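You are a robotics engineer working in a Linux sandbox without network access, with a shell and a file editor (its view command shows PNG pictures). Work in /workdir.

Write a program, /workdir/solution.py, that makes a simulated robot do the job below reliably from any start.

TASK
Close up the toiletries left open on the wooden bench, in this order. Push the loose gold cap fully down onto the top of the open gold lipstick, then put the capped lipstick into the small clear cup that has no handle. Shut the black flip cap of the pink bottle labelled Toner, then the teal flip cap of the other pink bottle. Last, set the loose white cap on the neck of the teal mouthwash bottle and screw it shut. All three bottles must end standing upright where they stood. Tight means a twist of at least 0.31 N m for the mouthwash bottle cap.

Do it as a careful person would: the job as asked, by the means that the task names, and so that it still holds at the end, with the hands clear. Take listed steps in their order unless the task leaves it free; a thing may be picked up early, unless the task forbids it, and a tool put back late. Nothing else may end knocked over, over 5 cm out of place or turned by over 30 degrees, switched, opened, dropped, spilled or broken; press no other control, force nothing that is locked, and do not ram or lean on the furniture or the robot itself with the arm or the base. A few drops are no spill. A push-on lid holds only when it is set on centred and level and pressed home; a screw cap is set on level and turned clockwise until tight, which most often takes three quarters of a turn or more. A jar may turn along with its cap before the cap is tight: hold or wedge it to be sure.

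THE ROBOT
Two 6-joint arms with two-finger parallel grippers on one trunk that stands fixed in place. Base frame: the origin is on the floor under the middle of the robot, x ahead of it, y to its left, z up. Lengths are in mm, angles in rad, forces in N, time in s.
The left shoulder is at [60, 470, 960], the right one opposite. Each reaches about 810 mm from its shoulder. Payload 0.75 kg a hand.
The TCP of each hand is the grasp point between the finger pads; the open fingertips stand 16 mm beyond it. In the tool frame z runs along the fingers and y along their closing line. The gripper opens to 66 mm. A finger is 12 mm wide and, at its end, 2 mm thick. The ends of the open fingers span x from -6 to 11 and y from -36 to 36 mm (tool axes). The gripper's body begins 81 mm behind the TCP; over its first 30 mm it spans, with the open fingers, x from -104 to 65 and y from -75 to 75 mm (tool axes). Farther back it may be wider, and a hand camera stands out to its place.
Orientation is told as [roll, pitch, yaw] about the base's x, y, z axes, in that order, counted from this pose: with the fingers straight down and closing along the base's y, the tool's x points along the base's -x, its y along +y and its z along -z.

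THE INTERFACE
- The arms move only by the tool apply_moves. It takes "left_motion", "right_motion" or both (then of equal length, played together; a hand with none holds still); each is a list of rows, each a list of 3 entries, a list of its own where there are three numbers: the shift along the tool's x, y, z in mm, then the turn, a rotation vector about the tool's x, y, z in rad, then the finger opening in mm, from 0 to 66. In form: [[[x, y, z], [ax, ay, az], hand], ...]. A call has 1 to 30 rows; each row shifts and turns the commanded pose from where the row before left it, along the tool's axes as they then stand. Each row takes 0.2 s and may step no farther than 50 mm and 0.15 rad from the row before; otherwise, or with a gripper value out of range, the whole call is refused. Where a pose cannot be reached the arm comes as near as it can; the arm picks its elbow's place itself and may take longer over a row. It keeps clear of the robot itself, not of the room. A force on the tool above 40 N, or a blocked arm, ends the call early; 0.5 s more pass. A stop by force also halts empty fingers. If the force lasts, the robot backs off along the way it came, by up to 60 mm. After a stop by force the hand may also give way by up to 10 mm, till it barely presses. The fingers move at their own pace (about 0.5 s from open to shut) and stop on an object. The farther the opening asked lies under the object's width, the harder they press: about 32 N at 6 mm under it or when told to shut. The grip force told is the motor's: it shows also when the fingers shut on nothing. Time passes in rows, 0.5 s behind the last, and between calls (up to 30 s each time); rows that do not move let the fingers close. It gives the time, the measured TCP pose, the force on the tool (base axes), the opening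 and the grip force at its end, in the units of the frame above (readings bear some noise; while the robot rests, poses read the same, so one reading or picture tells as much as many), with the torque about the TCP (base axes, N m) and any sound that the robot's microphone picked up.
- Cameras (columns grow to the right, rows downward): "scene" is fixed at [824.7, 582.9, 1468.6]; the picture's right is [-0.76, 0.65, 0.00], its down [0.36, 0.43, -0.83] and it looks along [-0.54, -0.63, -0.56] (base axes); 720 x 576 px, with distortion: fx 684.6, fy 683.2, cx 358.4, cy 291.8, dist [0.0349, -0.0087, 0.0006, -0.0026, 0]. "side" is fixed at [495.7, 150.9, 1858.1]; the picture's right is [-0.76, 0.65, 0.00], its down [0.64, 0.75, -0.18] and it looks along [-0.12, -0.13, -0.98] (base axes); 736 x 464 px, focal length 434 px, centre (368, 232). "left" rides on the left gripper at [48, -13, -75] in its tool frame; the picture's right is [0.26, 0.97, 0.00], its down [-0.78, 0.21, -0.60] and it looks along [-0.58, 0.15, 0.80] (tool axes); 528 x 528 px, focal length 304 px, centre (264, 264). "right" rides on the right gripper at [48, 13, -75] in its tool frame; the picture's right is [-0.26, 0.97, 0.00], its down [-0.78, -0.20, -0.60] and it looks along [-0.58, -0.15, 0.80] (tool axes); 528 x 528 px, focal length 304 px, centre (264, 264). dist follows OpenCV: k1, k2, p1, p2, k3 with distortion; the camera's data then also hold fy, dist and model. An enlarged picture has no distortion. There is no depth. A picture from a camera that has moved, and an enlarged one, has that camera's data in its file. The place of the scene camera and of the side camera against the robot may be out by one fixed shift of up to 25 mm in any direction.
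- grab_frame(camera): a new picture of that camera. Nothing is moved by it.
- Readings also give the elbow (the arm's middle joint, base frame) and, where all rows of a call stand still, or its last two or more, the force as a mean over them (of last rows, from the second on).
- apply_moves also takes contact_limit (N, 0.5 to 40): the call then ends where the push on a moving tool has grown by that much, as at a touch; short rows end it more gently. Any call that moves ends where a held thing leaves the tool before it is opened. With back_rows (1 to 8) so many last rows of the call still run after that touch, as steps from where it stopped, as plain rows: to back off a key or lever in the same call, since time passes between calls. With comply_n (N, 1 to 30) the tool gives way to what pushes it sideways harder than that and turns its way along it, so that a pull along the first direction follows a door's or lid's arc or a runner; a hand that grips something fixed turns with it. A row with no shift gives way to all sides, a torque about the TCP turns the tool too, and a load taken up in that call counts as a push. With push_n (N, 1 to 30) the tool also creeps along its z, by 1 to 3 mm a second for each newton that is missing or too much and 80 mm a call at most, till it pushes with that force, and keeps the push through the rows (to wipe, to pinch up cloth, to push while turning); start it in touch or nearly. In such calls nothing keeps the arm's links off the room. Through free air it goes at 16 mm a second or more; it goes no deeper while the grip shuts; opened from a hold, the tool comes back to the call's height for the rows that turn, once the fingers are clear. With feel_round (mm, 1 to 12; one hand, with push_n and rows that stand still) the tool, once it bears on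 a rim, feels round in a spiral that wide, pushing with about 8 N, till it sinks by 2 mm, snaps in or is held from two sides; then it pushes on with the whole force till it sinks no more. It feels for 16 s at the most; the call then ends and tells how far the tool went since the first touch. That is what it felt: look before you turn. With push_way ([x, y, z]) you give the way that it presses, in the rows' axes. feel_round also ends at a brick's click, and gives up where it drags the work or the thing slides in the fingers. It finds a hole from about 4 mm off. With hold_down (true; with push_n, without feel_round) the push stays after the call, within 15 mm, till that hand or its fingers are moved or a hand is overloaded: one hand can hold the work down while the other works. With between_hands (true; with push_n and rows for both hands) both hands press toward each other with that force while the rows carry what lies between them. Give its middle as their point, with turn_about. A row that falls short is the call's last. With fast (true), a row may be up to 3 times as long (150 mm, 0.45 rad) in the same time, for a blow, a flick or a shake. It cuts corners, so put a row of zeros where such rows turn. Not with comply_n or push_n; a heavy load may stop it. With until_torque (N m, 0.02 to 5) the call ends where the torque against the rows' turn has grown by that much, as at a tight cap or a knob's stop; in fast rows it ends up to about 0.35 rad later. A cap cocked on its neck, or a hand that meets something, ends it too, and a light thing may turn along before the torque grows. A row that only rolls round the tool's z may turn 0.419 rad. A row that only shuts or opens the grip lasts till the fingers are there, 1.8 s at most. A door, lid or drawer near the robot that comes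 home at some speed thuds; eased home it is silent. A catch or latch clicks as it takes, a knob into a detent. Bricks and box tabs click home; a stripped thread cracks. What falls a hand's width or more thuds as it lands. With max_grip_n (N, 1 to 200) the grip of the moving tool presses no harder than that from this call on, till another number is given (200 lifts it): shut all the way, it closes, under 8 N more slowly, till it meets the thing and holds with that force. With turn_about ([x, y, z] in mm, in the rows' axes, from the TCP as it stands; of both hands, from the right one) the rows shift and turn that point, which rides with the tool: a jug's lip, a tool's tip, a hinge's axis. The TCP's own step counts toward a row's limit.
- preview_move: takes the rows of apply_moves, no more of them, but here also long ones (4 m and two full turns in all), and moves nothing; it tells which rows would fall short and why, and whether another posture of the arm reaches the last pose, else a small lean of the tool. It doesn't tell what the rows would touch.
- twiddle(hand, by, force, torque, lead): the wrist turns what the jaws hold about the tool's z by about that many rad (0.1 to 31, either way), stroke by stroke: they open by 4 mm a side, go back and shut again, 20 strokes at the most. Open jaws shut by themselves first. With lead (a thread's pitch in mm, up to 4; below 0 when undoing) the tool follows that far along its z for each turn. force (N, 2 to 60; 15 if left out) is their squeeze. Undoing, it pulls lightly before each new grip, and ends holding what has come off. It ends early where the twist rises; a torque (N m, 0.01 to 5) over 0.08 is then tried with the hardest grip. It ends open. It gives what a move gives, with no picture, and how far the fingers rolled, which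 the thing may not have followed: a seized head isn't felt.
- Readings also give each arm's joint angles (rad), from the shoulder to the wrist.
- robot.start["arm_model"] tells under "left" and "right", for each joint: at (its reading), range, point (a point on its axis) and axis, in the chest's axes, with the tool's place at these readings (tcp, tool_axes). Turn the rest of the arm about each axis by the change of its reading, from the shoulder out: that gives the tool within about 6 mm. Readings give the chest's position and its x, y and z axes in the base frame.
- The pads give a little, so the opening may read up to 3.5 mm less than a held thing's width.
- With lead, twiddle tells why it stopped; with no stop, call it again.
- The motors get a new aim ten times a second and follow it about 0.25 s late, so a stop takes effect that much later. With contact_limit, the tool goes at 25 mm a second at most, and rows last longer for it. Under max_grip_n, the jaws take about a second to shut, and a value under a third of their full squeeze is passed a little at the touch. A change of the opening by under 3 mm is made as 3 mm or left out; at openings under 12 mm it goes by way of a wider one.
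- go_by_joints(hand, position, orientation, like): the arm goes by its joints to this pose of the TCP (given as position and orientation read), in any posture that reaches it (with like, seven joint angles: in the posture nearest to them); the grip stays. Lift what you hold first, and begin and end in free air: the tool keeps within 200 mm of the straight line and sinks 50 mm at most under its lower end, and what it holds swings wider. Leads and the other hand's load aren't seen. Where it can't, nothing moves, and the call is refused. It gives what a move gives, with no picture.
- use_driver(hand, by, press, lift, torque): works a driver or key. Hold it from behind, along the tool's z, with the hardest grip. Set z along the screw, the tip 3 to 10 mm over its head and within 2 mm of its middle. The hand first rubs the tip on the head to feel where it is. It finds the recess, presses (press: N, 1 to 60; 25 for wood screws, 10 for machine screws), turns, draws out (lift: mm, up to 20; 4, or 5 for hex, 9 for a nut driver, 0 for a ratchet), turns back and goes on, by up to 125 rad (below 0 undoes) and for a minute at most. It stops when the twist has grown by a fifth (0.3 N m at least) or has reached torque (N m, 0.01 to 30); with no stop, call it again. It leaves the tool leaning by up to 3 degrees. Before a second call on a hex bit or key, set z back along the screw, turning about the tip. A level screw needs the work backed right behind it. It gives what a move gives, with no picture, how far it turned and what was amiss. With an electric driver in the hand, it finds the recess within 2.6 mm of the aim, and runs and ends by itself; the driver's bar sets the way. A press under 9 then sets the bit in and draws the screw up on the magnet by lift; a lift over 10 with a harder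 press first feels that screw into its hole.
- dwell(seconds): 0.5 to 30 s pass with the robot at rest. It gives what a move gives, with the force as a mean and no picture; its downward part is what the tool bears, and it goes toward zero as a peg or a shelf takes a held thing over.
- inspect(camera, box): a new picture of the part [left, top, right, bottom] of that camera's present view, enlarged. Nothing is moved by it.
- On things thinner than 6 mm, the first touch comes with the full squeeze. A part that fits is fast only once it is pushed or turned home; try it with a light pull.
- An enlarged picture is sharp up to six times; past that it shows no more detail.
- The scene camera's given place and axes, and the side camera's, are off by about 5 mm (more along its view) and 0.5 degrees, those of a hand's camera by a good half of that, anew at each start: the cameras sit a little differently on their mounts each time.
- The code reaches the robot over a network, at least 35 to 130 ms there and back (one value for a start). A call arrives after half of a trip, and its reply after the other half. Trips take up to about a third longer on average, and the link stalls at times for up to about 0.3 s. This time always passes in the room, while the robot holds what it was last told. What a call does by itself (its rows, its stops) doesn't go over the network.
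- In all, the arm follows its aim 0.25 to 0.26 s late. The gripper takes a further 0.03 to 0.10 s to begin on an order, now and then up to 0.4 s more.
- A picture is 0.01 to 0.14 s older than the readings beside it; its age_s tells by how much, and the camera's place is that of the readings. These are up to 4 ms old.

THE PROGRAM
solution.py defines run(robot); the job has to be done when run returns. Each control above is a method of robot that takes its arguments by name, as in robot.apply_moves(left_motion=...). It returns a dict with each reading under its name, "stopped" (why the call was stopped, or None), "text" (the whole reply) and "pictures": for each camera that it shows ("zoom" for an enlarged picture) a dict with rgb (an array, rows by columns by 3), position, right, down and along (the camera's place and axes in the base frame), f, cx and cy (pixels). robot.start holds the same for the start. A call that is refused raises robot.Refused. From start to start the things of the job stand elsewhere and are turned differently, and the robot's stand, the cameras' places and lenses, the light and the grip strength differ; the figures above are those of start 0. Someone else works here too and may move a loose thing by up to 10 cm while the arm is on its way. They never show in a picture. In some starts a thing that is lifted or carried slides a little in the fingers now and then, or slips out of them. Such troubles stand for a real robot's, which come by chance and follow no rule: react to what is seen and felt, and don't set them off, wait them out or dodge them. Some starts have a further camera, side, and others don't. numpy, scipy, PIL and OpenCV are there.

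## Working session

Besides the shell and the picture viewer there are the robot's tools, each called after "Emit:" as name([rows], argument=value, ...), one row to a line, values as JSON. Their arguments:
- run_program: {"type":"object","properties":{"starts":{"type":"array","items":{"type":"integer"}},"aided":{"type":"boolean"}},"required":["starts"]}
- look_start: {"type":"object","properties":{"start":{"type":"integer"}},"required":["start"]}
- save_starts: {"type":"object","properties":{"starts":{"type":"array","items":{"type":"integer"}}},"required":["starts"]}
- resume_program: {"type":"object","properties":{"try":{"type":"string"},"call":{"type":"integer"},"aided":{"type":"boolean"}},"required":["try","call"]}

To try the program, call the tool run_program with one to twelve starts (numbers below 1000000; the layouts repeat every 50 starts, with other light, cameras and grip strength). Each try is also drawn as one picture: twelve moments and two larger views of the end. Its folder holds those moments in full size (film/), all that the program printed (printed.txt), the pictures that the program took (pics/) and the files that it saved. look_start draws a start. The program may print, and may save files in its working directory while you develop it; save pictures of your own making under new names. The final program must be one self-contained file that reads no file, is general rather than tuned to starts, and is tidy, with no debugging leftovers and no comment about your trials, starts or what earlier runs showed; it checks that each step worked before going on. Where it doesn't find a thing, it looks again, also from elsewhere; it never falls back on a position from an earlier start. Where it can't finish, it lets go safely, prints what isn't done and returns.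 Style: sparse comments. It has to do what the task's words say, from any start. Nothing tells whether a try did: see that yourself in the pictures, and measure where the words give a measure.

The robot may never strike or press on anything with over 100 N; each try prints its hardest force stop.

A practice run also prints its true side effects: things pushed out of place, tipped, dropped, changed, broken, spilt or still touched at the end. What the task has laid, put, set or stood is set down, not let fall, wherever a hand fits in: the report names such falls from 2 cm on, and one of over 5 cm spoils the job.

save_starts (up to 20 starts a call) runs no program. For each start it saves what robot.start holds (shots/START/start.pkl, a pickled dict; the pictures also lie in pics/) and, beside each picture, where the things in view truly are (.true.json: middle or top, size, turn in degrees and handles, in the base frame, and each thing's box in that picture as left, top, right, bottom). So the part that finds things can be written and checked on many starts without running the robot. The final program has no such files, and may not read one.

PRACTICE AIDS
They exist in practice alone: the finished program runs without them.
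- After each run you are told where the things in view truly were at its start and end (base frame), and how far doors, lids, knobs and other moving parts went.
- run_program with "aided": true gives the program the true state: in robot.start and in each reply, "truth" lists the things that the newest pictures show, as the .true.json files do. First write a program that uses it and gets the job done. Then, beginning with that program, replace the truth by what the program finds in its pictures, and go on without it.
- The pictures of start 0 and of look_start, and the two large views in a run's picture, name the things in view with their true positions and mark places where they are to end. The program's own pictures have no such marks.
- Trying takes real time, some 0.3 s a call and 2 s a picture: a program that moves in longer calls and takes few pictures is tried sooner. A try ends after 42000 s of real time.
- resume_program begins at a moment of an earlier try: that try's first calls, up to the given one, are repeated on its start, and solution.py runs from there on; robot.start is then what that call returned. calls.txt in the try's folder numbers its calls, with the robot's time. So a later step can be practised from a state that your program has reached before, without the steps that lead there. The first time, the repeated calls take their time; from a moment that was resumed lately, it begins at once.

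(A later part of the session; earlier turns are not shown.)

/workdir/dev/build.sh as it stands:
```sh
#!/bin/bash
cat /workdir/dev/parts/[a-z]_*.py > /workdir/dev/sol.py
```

```bash
cd /workdir/dev && ./build.sh && wc sol.py && cat sol.py | sed -n 1,520p
```

```text
 1592  9736 78189 sol.py
"""Close up the toiletries: cap the lipstick and put it in the cup, shut two flip caps, screw on the mouthwash cap.

Lengths are in mm, angles in rad. "World" is the base frame as calibrated from the bench's wood grain.
"""
import re

import cv2
import numpy as np
from scipy.spatial.distance import cdist
from scipy.spatial.transform import Rotation

UP = np.array([0.0, 0.0, 1.0])
SIDES = ("left", "right")
DEG = np.pi / 180


class Trouble(Exception):
    """A step that did not work."""


# ---------------------------------------------------------------- geometry

def unit(v):
    return v / np.maximum(np.linalg.norm(v, axis=-1, keepdims=True), 1e-9)


def norm(v):
    return float(np.linalg.norm(v))


def rot(vector):
    return cv2.Rodrigues(np.asarray(vector, float))[0]


def rotvec(R):
    return Rotation.from_matrix(R).as_rotvec()


def rot_y(a):
    c, s = np.cos(a), np.sin(a)
    return np.array([[c, 0, s], [0, 1, 0], [-s, 0, c]])


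def rot_z(a):
    c, s = np.cos(a), np.sin(a)
    return np.array([[c, -s, 0], [s, c, 0], [0, 0, 1]])


def flat(angle):
    return np.array([np.cos(angle), np.sin(angle), 0.0])


def bearing(v):
    return float(np.arctan2(v[1], v[0]))


def angle_between(a, b):
    return float(np.arccos(np.clip(unit(a) @ unit(b), -1, 1)))


def turn_onto(a, b):
    return rot(unit(np.cross(a, b)) * angle_between(a, b))


def attitude(heading, lean, roll=0.0):
    """Tool axes with the fingers leaning from straight down toward the heading."""
    return rot_z(heading) @ rot_y(np.pi - lean) @ rot_z(roll)


def backed_off(point, R, height):
    """The place this much higher that lies behind the point along the tool."""
    return point + R[:, 2] / R[2, 2] * height


def jacobian(f, x, steps):
    base = f(x)
    return base, np.stack([(f(x + d) - base) / s for d, s in zip(np.diag(steps), steps)], -1)


def grid(*axes):
    return np.stack(np.meshgrid(*axes, indexing="ij"), -1).reshape(-1, len(axes))


# ---------------------------------------------------------------- the arm's build

UPPER_ARM, CRANK, FOREARM, HAND = np.hypot(60, 300), np.arctan2(60, 300), 300.0, 199.7
JOINT_LOW = np.array([-2.0, -1.0, 0.52, -2.8, -1.7, -2.8])
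JOINT_HIGH = np.array([2.0, 1.15, 2.8, 2.8, 2.12, 2.8])
OPEN = 66.0
PINCH = np.array([3.0, 0.0, 11.0])
CAMERA_AT = {"left": np.array([48.25, -12.72, -74.72]), "right": np.array([48.24, 12.72, -75.52])}
CAMERA_AXES = {side: Rotation.from_matrix(np.array([[0.256 * s, 0.9667, 0], [-0.7758, 0.2055 * s, -0.5966],
                                                    [-0.5767, 0.1527 * s, 0.8025]]).T).as_matrix()
               for side, s in zip(SIDES, (1, -1))}


def forward(q):
    """TCP, tool axes, elbow and wrist, from the shoulder."""
    waist = rot_z(q[0])
    elbow = waist @ rot_y(q[1] + CRANK)[:, 2] * UPPER_ARM
    R = waist @ rot_y(q[1] + q[2])
    wrist = elbow + R[:, 2] * FOREARM
    R = R @ rot_z(q[3]) @ rot_y(q[4]) @ rot_z(q[5])
    return wrist + R[:, 2] * HAND, R, elbow, wrist


def inverse(p, R, near):
    wrist = p - R[:, 2] * HAND
    d = norm(wrist)
    if not 100 < d < UPPER_ARM + FOREARM - 0.1:
        return None
    pitch = (np.arctan2(norm(wrist[:2]), wrist[2]) - CRANK
             - np.arccos((UPPER_ARM ** 2 + d * d - FOREARM ** 2) / (2 * UPPER_ARM * d)))
    bend = CRANK + np.arccos((d * d - UPPER_ARM ** 2 - FOREARM ** 2) / (2 * UPPER_ARM * FOREARM))
    M = (rot_z(bearing(wrist)) @ rot_y(pitch + bend)).T @ R
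    both = [np.array([bearing(wrist), pitch, bend, np.arctan2(s * M[1, 2], s * M[0, 2]),
                      s * np.arccos(np.clip(M[2, 2], -1, 1)), np.arctan2(s * M[2, 1], -s * M[2, 0])]) for s in (1, -1)]
    return min(both, key=lambda q: abs(q[3] - near[3]))


def loft(*sections, spacing=9.0):
    """Points on a solid given by rectangular sections (z, x0, x1, y0, y1)."""
    points = []
    for a, b in zip(sections, sections[1:]):
        for z, x0, x1, y0, y1 in np.linspace(a, b, int(abs(a[0] - b[0]) / spacing) + 2):
            xs, ys = (np.linspace(u, v, int((v - u) / spacing) + 2) for u, v in ((x0, x1), (y0, y1)))
            points += [grid(xs, [y0, y1], [z]), grid([x0, x1], ys, [z])]
    return np.unique(np.vstack(points).round(1), axis=0)


FINGER = loft((16, -2, 9, 0, 2.5), (-20, -14, 17, 3, 17), (-36, -21, 21, 5, 25), (-52, -27, 28, 6, 27),
              (-71, -19, 19, 7, 27), spacing=7)
PALM = np.vstack([loft((-71, -19, 19, -76, 76), (-100, -20, 31, -76, 76), spacing=13),
                  loft((-84, -40, -20, -16, 16), (-133, -62, 14, -16, 16), spacing=13),
                  loft((-92, -104, -95, -24, 24), (-114, -115, -60, -24, 24), (-137, -78, -68, -24, 24), spacing=13),
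                  loft((-66, 40, 65, -27, 27), (-92, 30, 65, -27, 27), spacing=13),
                  loft((-140, -24, 24, -29, 29), (-220, -28, 28, -29, 29), spacing=18)])


def fingers(opening):
    one = FINGER + [0, opening / 2, 0]
    return np.vstack([one, one * [1, -1, 1]])


def finger_edges(opening):
    """Points on the fingers' outline as the hand camera sees it, their tangents and the side that is dark."""
    points, tangents, dark = [], [], []
    for s in (1, -1):
        for a, b, count, sign in (((8.3, 2.3, 15.3), (15.5, 16.7, -19.2), 10, 1),
                                  ((-1.3, -0.1, 15.3), (-13.4, 3.2, -19.2), 10, -1),
                                  ((8.3, -0.1, 15.3), (-1.3, -0.1, 15.3), 4, -1)):
            a, b = ((np.array(v) + [0, opening / 2, 0]) * [1, s, 1] for v in (a, b))
            points.append(a + np.linspace(0.15, 0.85, count)[:, None] * (b - a))
            tangents += [unit(b - a)] * count
            dark += [sign * s] * count
    return np.vstack(points), np.array(tangents), np.array(dark)


# ---------------------------------------------------------------- pictures

def blur(image, sigma):
    return cv2.GaussianBlur(np.asarray(image, np.float32), (0, 0), sigma)


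def sample(image, uv, interpolation=cv2.INTER_LINEAR):
    """Image values at the pixel positions uv, an array of rows by columns by 2."""
    return cv2.remap(image, np.asarray(uv, np.float32), None, interpolation, borderMode=cv2.BORDER_REPLICATE)


def told_pose(picture):
    axes = np.array([picture["right"], picture["down"], picture["along"]], float).T
    return np.array(picture["position"], float), Rotation.from_matrix(axes).as_matrix()


class View:
    """A picture with the pose of its camera."""

    def __init__(self, picture, p, R):
        self.picture, self.rgb, self.p, self.R = picture, picture["rgb"], p, R
        self.f = picture["f"]
        self.K = np.array([[self.f, 0, picture["cx"] - 0.5], [0, picture.get("fy", self.f), picture["cy"] - 0.5],
                           [0, 0, 1]])
        self.size = np.array(self.rgb.shape[1::-1])
        self.hidden = np.zeros(self.rgb.shape[:2], np.uint8)
        self.cache, self.tones = {}, None

    def project(self, points):
        d = (points - self.p) @ self.R
        depth = np.maximum(d[..., 2], 1e-3)
        x, y = d[..., 0] / depth, d[..., 1] / depth
        if self.picture.get("dist") is not None:
            k1, k2, p1, p2, k3 = self.picture["dist"]
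            r2 = np.minimum(x * x + y * y, 2.0)
            s = 1 + r2 * (k1 + r2 * (k2 + r2 * k3))
            x, y = x * s + 2 * p1 * x * y + p2 * (r2 + 2 * x * x), y * s + p1 * (r2 + 2 * y * y) + 2 * p2 * x * y
        return np.clip(np.stack([x * self.K[0, 0] + self.K[0, 2], y * self.K[1, 1] + self.K[1, 2]], -1), -2e4, 2e4)

    def scale(self, point):
        """Pixels to the millimetre."""
        return self.f / max((point - self.p) @ self.R[:, 2], 20)

    def hide(self, points, margin=1):
        hull = cv2.convexHull(self.project(points[(points - self.p) @ self.R[:, 2] > 8]).astype(np.int32))
        cv2.fillConvexPoly(self.hidden, hull, 1)
        cv2.polylines(self.hidden, [hull], True, 1, 2 * margin)

    def shows(self, uv):
        at = np.clip(uv, 0, self.size - 1).astype(int)
        return ((uv >= 2) & (uv <= self.size - 3)).all(-1) & (self.hidden[at[..., 1], at[..., 0]] == 0)

    def levels(self, sigma):
        return np.log(blur(self.rgb, max(sigma, 0.6)) + 20)

    def likeness(self, colour, uv):
        """How like a colour the picture is at these pixels, from 0 to 1."""
        if self.tones is None:
            self.tones, wood = tones_of(self.rgb), wood_mask(self.rgb)
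            self.tones -= np.median(self.tones[wood], 0) if wood.sum() > 2000 else np.float32([0.15, 0.26, 5.2])
        at = np.clip(uv + 0.5, 0, self.size - 1).astype(int)
        return np.exp(-0.3 * (((self.tones[at[..., 1], at[..., 0]] - colour[:3]) / colour[3:]) ** 2).sum(-1))

    def edge_ways(self, slack):
        """The direction of each pixel's edge as a vector at twice the angle; short where there is no edge."""
        slack = 1.4 ** round(np.log(max(slack, 1)) / np.log(1.4))
        if slack not in self.cache:
            gy, gx = np.gradient(self.levels(0.6 * slack), axis=(0, 1))
            xx, xy, yy = (blur((a * b).sum(2), 0.6 * slack) for a, b in ((gx, gx), (gx, gy), (gy, gy)))
            self.cache[slack] = np.dstack([xx - yy, 2 * xy]) / (xx + yy + np.float32(0.03 / slack) ** 2)[..., None]
        return self.cache[slack]

    def normals(self, points, tangents):
        uv = self.project(points)
        return uv, unit(self.project(points + 0.1 * tangents) - uv)[:, ::-1] * [1, -1]


def plane_to_rays(p, R, height):
    return R.T @ np.array([[1, 0, -p[0]], [0, 1, -p[1]], [0, 0, height - p[2]]])


def mapped(H, points):
    out = np.c_[points, np.ones(len(points))] @ H.T
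    return out[:, :2] / out[:, 2:]


def peaks(strength, offsets):
    """Position and height of each row's highest peak."""
    i = strength[:, 1:-1].argmax(1) + 1
    before, top, after = (strength[np.arange(len(i)), i + k] for k in (-1, 0, 1))
    shift = np.clip(0.5 * (before - after) / np.minimum(before - 2 * top + after, -1e-6), -1, 1)
    return offsets[i] + shift * (offsets[1] - offsets[0]), top


def fit_mount(side, pictures, opening):
    """The hand camera's pose in the tool frame, from the outline of the fingers."""
    at, axes = CAMERA_AT[side], CAMERA_AXES[side]
    grey = np.mean([picture["rgb"].mean(2) for picture in pictures], 0)
    points, tangents, dark = finger_edges(opening)

    def view(x):
        return View(pictures[0], at + axes @ x[:3], axes @ rot(x[3:]))

    told = view(np.zeros(6))
    outward = told.normals(points, tangents)[1] * dark[:, None]
    shifts = grid(np.arange(-7, 7.1, 0.7), np.arange(-7, 7.1, 0.7), np.arange(-16, 16.1, 2))
    uv = told.project(points - (shifts @ axes.T)[:, None])
    level = np.log(blur(grey, 1.5) + 15)
    contrast = np.clip(sample(level, uv + 2 * outward) - sample(level, uv - 2 * outward), -0.8, 0.8).mean(1)
    x = np.r_[shifts[contrast.argmax()], 0, 0, 0]
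    spread = np.array([3, 3, 6, 0.25 * DEG, 0.25 * DEG, 0.25 * DEG])
    for reach in (5, 4, 3, 2, 2):
        offsets = np.arange(-reach, reach + 0.1, 0.5)
        uv, J = jacobian(lambda v: view(v).project(points), x, spread * 1e-3)
        profile = sample(blur(grey, 0.7), uv[:, None] + outward[:, None] * offsets[:, None], cv2.INTER_CUBIC)
        miss, strength = peaks(np.gradient(profile, axis=1), offsets)
        J = np.einsum("ni,nij->nj", outward, J)
        weight = (strength > 3) * 25 / (1 + (4 * miss / reach) ** 2)
        x = x + np.linalg.solve(J.T * weight @ J + np.diag(spread ** -2), J.T @ (weight * miss) - x / spread ** 2)
    if np.mean((abs(miss) < 0.6) & (strength > 3)) < 0.7:
        raise Trouble(f"the {side} hand's camera does not show its fingers clearly")
    return view(x).p, view(x).R


# ---------------------------------------------------------------- calibration from the wood grain

def tones_of(rgb):
    red, green, blue = np.log(blur(rgb, 0.8) + 8).transpose(2, 0, 1)
    return np.dstack([red - green, green - blue, green])


def wood_mask(rgb):
    tones = tones_of(rgb)
    warm = (tones > [0.04, 0.08, 4.2]).all(2)
    if warm.sum() < 100:
        return warm
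    warm &= tones[..., 2] >= np.percentile(tones[warm][:, 2], 70) - 0.4
    like = (abs(tones - np.median(tones[warm], 0)) < [0.1, 0.17, 0.4]).all(2) & (tones[..., 2] < np.log(261))
    return cv2.erode(like.astype(np.uint8), np.ones((5, 5), np.uint8)) > 0


def grain(rgb, mask, fine):
    level, weight = np.log(rgb[..., 1:].mean(2, dtype=np.float32) + 5), mask.astype(np.float32)

    def mean(image, sigma):
        return blur(image * weight, sigma) / (blur(weight, sigma) + 1e-4)

    detail = (mean(level, fine) - mean(level, 4 * fine)) * weight
    return detail / np.sqrt(mean(detail ** 2, 12) + 1e-5)


def warp_basis(uv):
    u, v = uv.T
    one, zero = np.ones(len(u)), np.zeros(len(u))
    return np.stack([np.c_[one, u, v, zero, zero, zero, u * u, u * v], np.c_[zero, zero, zero, one, u, v, u * v, v * v]], 1)


class BenchMap:
    """The scene camera's pictures laid out on the bench, 1 mm a pixel."""
    ORIGIN, SIZE = (220, -620), (600, 1280)

    def __init__(self, zooms, height):
        p, R = told_pose(zooms[0])
        self.to_rays = plane_to_rays(p, R, height) @ [[1, 0, self.ORIGIN[0]], [0, 1, self.ORIGIN[1]], [0, 0, 1]]
        self.rgb = np.zeros(self.SIZE[::-1] + (3,), np.uint8)
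        for zoom in zooms:
            tile = self.lay_out(cv2.GaussianBlur(zoom["rgb"], (0, 0), 0.8), View(zoom, p, R).K @ self.to_rays)
            self.rgb = np.maximum(self.rgb, tile)
        self.mask = wood_mask(self.rgb)
        self.grain = {fine: grain(self.rgb, self.mask, fine) for fine in (1, 2)}

    def lay_out(self, rgb, H):
        out = cv2.warpPerspective(rgb, H, self.SIZE, flags=cv2.INTER_LINEAR | cv2.WARP_INVERSE_MAP)
        out[H[2, 0] * np.arange(self.SIZE[0]) + H[2, 1] * np.arange(self.SIZE[1])[:, None] + H[2, 2] < 20] = 0
        return out

    def search(self, rgb, H):
        """Improve a homography from the map to a picture that may be several centimetres out."""
        laid = self.lay_out(rgb, H)
        mask = wood_mask(laid)
        detail, pairs = grain(laid, mask, 1), []
        for i in range(0, self.SIZE[1] - 72, 24):
            for j in range(0, self.SIZE[0] - 48, 24):
                if mask[i:i + 72, j:j + 48].mean() > 0.6:
                    patch, i0, j0 = detail[i:i + 72, j:j + 48], max(i - 75, 0), max(j - 75, 0)
                    score = cv2.matchTemplate(self.grain[1][i0:i + 147, j0:j + 123], patch, cv2.TM_CCORR)
                    _, best, _, (dj, di) = cv2.minMaxLoc(score)
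                    if best > 0.3 * (patch ** 2).sum():
                        pairs.append((j0 + dj + 24, i0 + di + 36, j + 24, i + 36))
        if len(pairs) < 12:
            return H
        squash, pairs = np.diag([1, 0.4, 1]), np.array(pairs) * [1, 0.4, 1, 0.4]
        change = cv2.findHomography(pairs[:, :2], pairs[:, 2:], cv2.RANSAC, 2.0, maxIters=5000)[0]
        return H if change is None else H @ np.linalg.inv(squash) @ change @ squash

    def match(self, rgb, H, scales):
        """Four map points, their places in the picture and the covariance of that, or None."""
        corners = np.array([[-1, -1], [1, -1], [1, 1], [-1, 1.0]])
        from_corners = np.linalg.inv(warp_basis(corners).reshape(8, 8))
        for fine in scales:
            for _ in range(7):
                laid = self.lay_out(rgb, H)
                mask = wood_mask(laid) & self.mask
                if mask.sum() < 4000:
                    return None
                x, y, w, h = cv2.boundingRect(mask.astype(np.uint8))
                box = np.s_[y:y + h, x:x + w]
                seen, known = grain(laid[box], mask[box], fine), self.grain[fine][box]
                rows, columns = (2 * k for k in np.nonzero(mask[box][::2, ::2]))
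                at = np.c_[columns + x, rows + y]
                middle, half = at.mean(0), at.std(0) * 0.8 + 1
                slope = np.stack(np.gradient((seen + known) / 2)[::-1], -1)[rows, columns]
                J = np.einsum("ni,nij->nj", slope, warp_basis((at - middle) / half)) @ from_corners
                miss = (known - seen)[rows, columns]
                agreement = blur(seen * known, 10)[rows, columns]
                weight = np.clip(agreement - 0.15, 0.02, 1) / (1 + miss ** 2)
                information = J.T * weight @ J
                step = 1.3 * np.linalg.solve(information + np.eye(8), J.T @ (weight * miss)).reshape(4, 2)
                anchors = middle + corners * half
                H = H @ cv2.getPerspectiveTransform(np.float32(anchors), np.float32(anchors + step))
                if abs(step).max() < 0.06:
                    break
        if np.corrcoef(seen[rows, columns], known[rows, columns])[0, 1] < 0.35:
            return None
        return anchors, mapped(H, anchors), np.linalg.inv(information / 12 + np.eye(8) / 25) + 0.01 * np.eye(8)


class Calibration:
    """Where the scene camera, the bench and the hands truly are, as against the readings."""
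    # scene camera's shift and turn, bench height; for each arm joint offsets, sag, shoulder shift, camera's turn
    SPREAD = np.r_[[14] * 3, [0.5 * DEG] * 3, 30,
                   np.tile(np.r_[np.r_[1, 1, 1.2, 3, 3, 3, 0.4, 0.4, 0.4] * DEG, [1.5] * 3, [0.2 * DEG] * 3], 2)]
    PLAY = np.r_[np.r_[0.05, 0.08, 0.08, 0.1, 0.1, 0.1] * DEG, [0.35] * 3]
    BENCH_GUESS = 850.0

    def __init__(self, start):
        self.x = np.zeros(len(self.SPREAD))
        self.scene_told = told_pose(start["pictures"]["scene"])
        self.shoulder = {side: np.array(start["chest position"]) + start["arm_model"][side]["point"][1] for side in SIDES}
        self.mount = {side: (CAMERA_AT[side], CAMERA_AXES[side]) for side in SIDES}
        self.play = {side: np.zeros(9) for side in SIDES}
        self.sightings = []
        self.map = None

    @property
    def bench(self):
        return self.BENCH_GUESS + self.x[6]

    def scene_pose(self, x=None):
        x = self.x if x is None else x
        return self.scene_told[0] + x[:3], rot(x[3:6]) @ self.scene_told[1]

    def errors(self, side, q, x=None, play=None):
        """Joint errors, the shoulder's place and the hand camera's turn."""
        own = (self.x if x is None else x)[7:].reshape(2, -1)[SIDES.index(side)]
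        play = self.play[side] if play is None else play
        upper, fore, hand = np.sin([q[1] + CRANK, q[1] + q[2], q[1] + q[2] + q[4] * np.cos(q[3])])
        sag = np.array([0, own[6] * (upper + 0.8 * fore + 0.3 * hand - 1.2), own[7] * (fore + 0.5 * hand - 1), 0,
                        own[8] * hand * np.cos(q[3]), 0])
        return own[:6] + sag + play[:6], self.shoulder[side] + own[9:12] + play[6:], own[12:]

    def body(self, side, q, x=None, play=None):
        offsets, shoulder, _ = self.errors(side, q, x, play)
        p, R, elbow, wrist = forward(q + offsets)
        return p + shoulder, R, elbow + shoulder, wrist + shoulder

    def joints(self, side, p, R, near):
        """The readings at which the tool truly has this pose, or None."""
        true = inverse(p - self.errors(side, near)[1], R, near)
        if true is None:
            return None
        return true - self.errors(side, true - self.errors(side, true)[0])[0]

    def camera_on_tool(self, side, x=None):
        turn = rot(self.errors(side, np.zeros(6), x)[2])
        return PINCH + turn @ (self.mount[side][0] - PINCH), turn @ self.mount[side][1]

    def camera_pose(self, side, q, x=None, play=None):
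        p, R = self.body(side, q, x, play)[:2]
        at, axes = self.camera_on_tool(side, x)
        return p + R @ at, R @ axes

    def misfit(self, sighting, x, play):
        side, q, hand_rays, scene_rays, _ = sighting
        height = self.BENCH_GUESS + x[6]
        hits = [mapped(np.linalg.inv(plane_to_rays(*pose, height)), rays)
                for pose, rays in ((self.camera_pose(side, q, x, play), hand_rays), (self.scene_pose(x), scene_rays))]
        return (hits[0] - hits[1]).ravel()

    def weigh(self, sighting):
        """A sighting's misfit, its inverse covariance with the joints' play in it, and the play that explains it."""
        miss, J = jacobian(lambda play: self.misfit(sighting, self.x, play), np.zeros(9), self.PLAY * 0.1)
        weight = np.linalg.inv(sighting[4] + J * self.PLAY ** 2 @ J.T)
        return miss, weight, -self.PLAY ** 2 * (J.T @ weight @ miss)

    def solve(self, rounds):
        for _ in range(rounds):
            information, pull = np.diag(self.SPREAD ** -2), -self.x / self.SPREAD ** 2
            for sighting in self.sightings:
                miss, weight, _ = self.weigh(sighting)
                J = jacobian(lambda x: self.misfit(sighting, x, np.zeros(9)), self.x, self.SPREAD * 1e-3)[1]
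                weight = weight / np.sqrt(1 + miss @ weight @ miss / 25)
                information, pull = information + J.T @ weight @ J, pull - J.T @ weight @ miss
            self.x = self.x + np.linalg.solve(information, pull)

    def count(self, side):
        return sum(sighting[0] == side for sighting in self.sightings)

    def sight(self, side, q, picture):
        """Take in one picture of a hand camera; tells whether its grain was recognised."""
        new = self.count(side) < 3
        view = View(picture, *self.camera_pose(side, q))
        H = (view.K @ plane_to_rays(view.p, view.R, self.bench)
             @ np.linalg.inv(plane_to_rays(*self.scene_pose(), self.bench)) @ self.map.to_rays)
        close = view.f / (view.p[2] - self.bench) * 0.4
        rgb = cv2.GaussianBlur(view.rgb, (0, 0), close) if close > 0.5 else view.rgb
        found = self.map.match(rgb, self.map.search(rgb, H) if new else H, (2, 1))
        if found is None:
            return False
        anchors, pixels, covariance = found
        sighting = (side, q, mapped(np.linalg.inv(view.K), pixels), mapped(self.map.to_rays, anchors), covariance)
        before = self.x
        self.sightings.append(sighting)
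        self.solve(6 if new else 2)
        miss, weight, play = self.weigh(sighting)
        if miss @ weight @ miss > 120:
            self.x = before
            self.sightings.pop()
            return False
        self.play[side] = play
        return True


# ---------------------------------------------------------------- finding things

LEVEL = np.eye(3)


class Shape:
    """A solid of revolution. Outline, rings and spots are (radius, height); rings show as edges, spots bear a colour."""

    def __init__(self, name, outline, rings, spots, least_fit=0.6, clear_from=np.inf):
        self.name, self.rings, self.spots, self.least_fit, self.clear_from = name, rings, spots, least_fit, clear_from
        self.outline = np.array(outline, float)
        self.radius, self.height = self.outline.max(0)
        self.skin = np.array([flat(a) * np.interp(z, *self.outline.T[::-1]) + UP * z
                              for a in np.arange(0, 360, 18) * DEG for z in np.linspace(0, self.height, 9)])

    def hides(self, points, eye):
        ray = points[:, None] + unit(eye - points)[:, None] * np.geomspace(0.8, 120, 22)[:, None]
        solid = np.interp(ray[..., 2], self.outline[:, 1], self.outline[:, 0], 0, 0) * (ray[..., 2] < self.clear_from)
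        return (np.hypot(ray[..., 0], ray[..., 1]) < solid - 0.25).any(1)

    def edges(self, p, R, eye):
        """Points and tangents of the edges that show from the eye when the foot is at p with the axes R."""
        eye, spacing = (eye - p) @ R, self.radius / 8
        polar, tangents = [np.zeros((0, 3))], [np.zeros((0, 3))]
        for r, z in self.rings:
            a = np.linspace(0, 2 * np.pi, max(int(6 * r / spacing), 12), endpoint=False) + bearing(eye)
            polar.append(np.c_[a * 0 + r, a, a * 0 + z])
            tangents.append(np.c_[-np.sin(a), np.cos(a), a * 0])
        for (r0, z0), (r1, z1) in zip(self.outline, self.outline[1:]):
```

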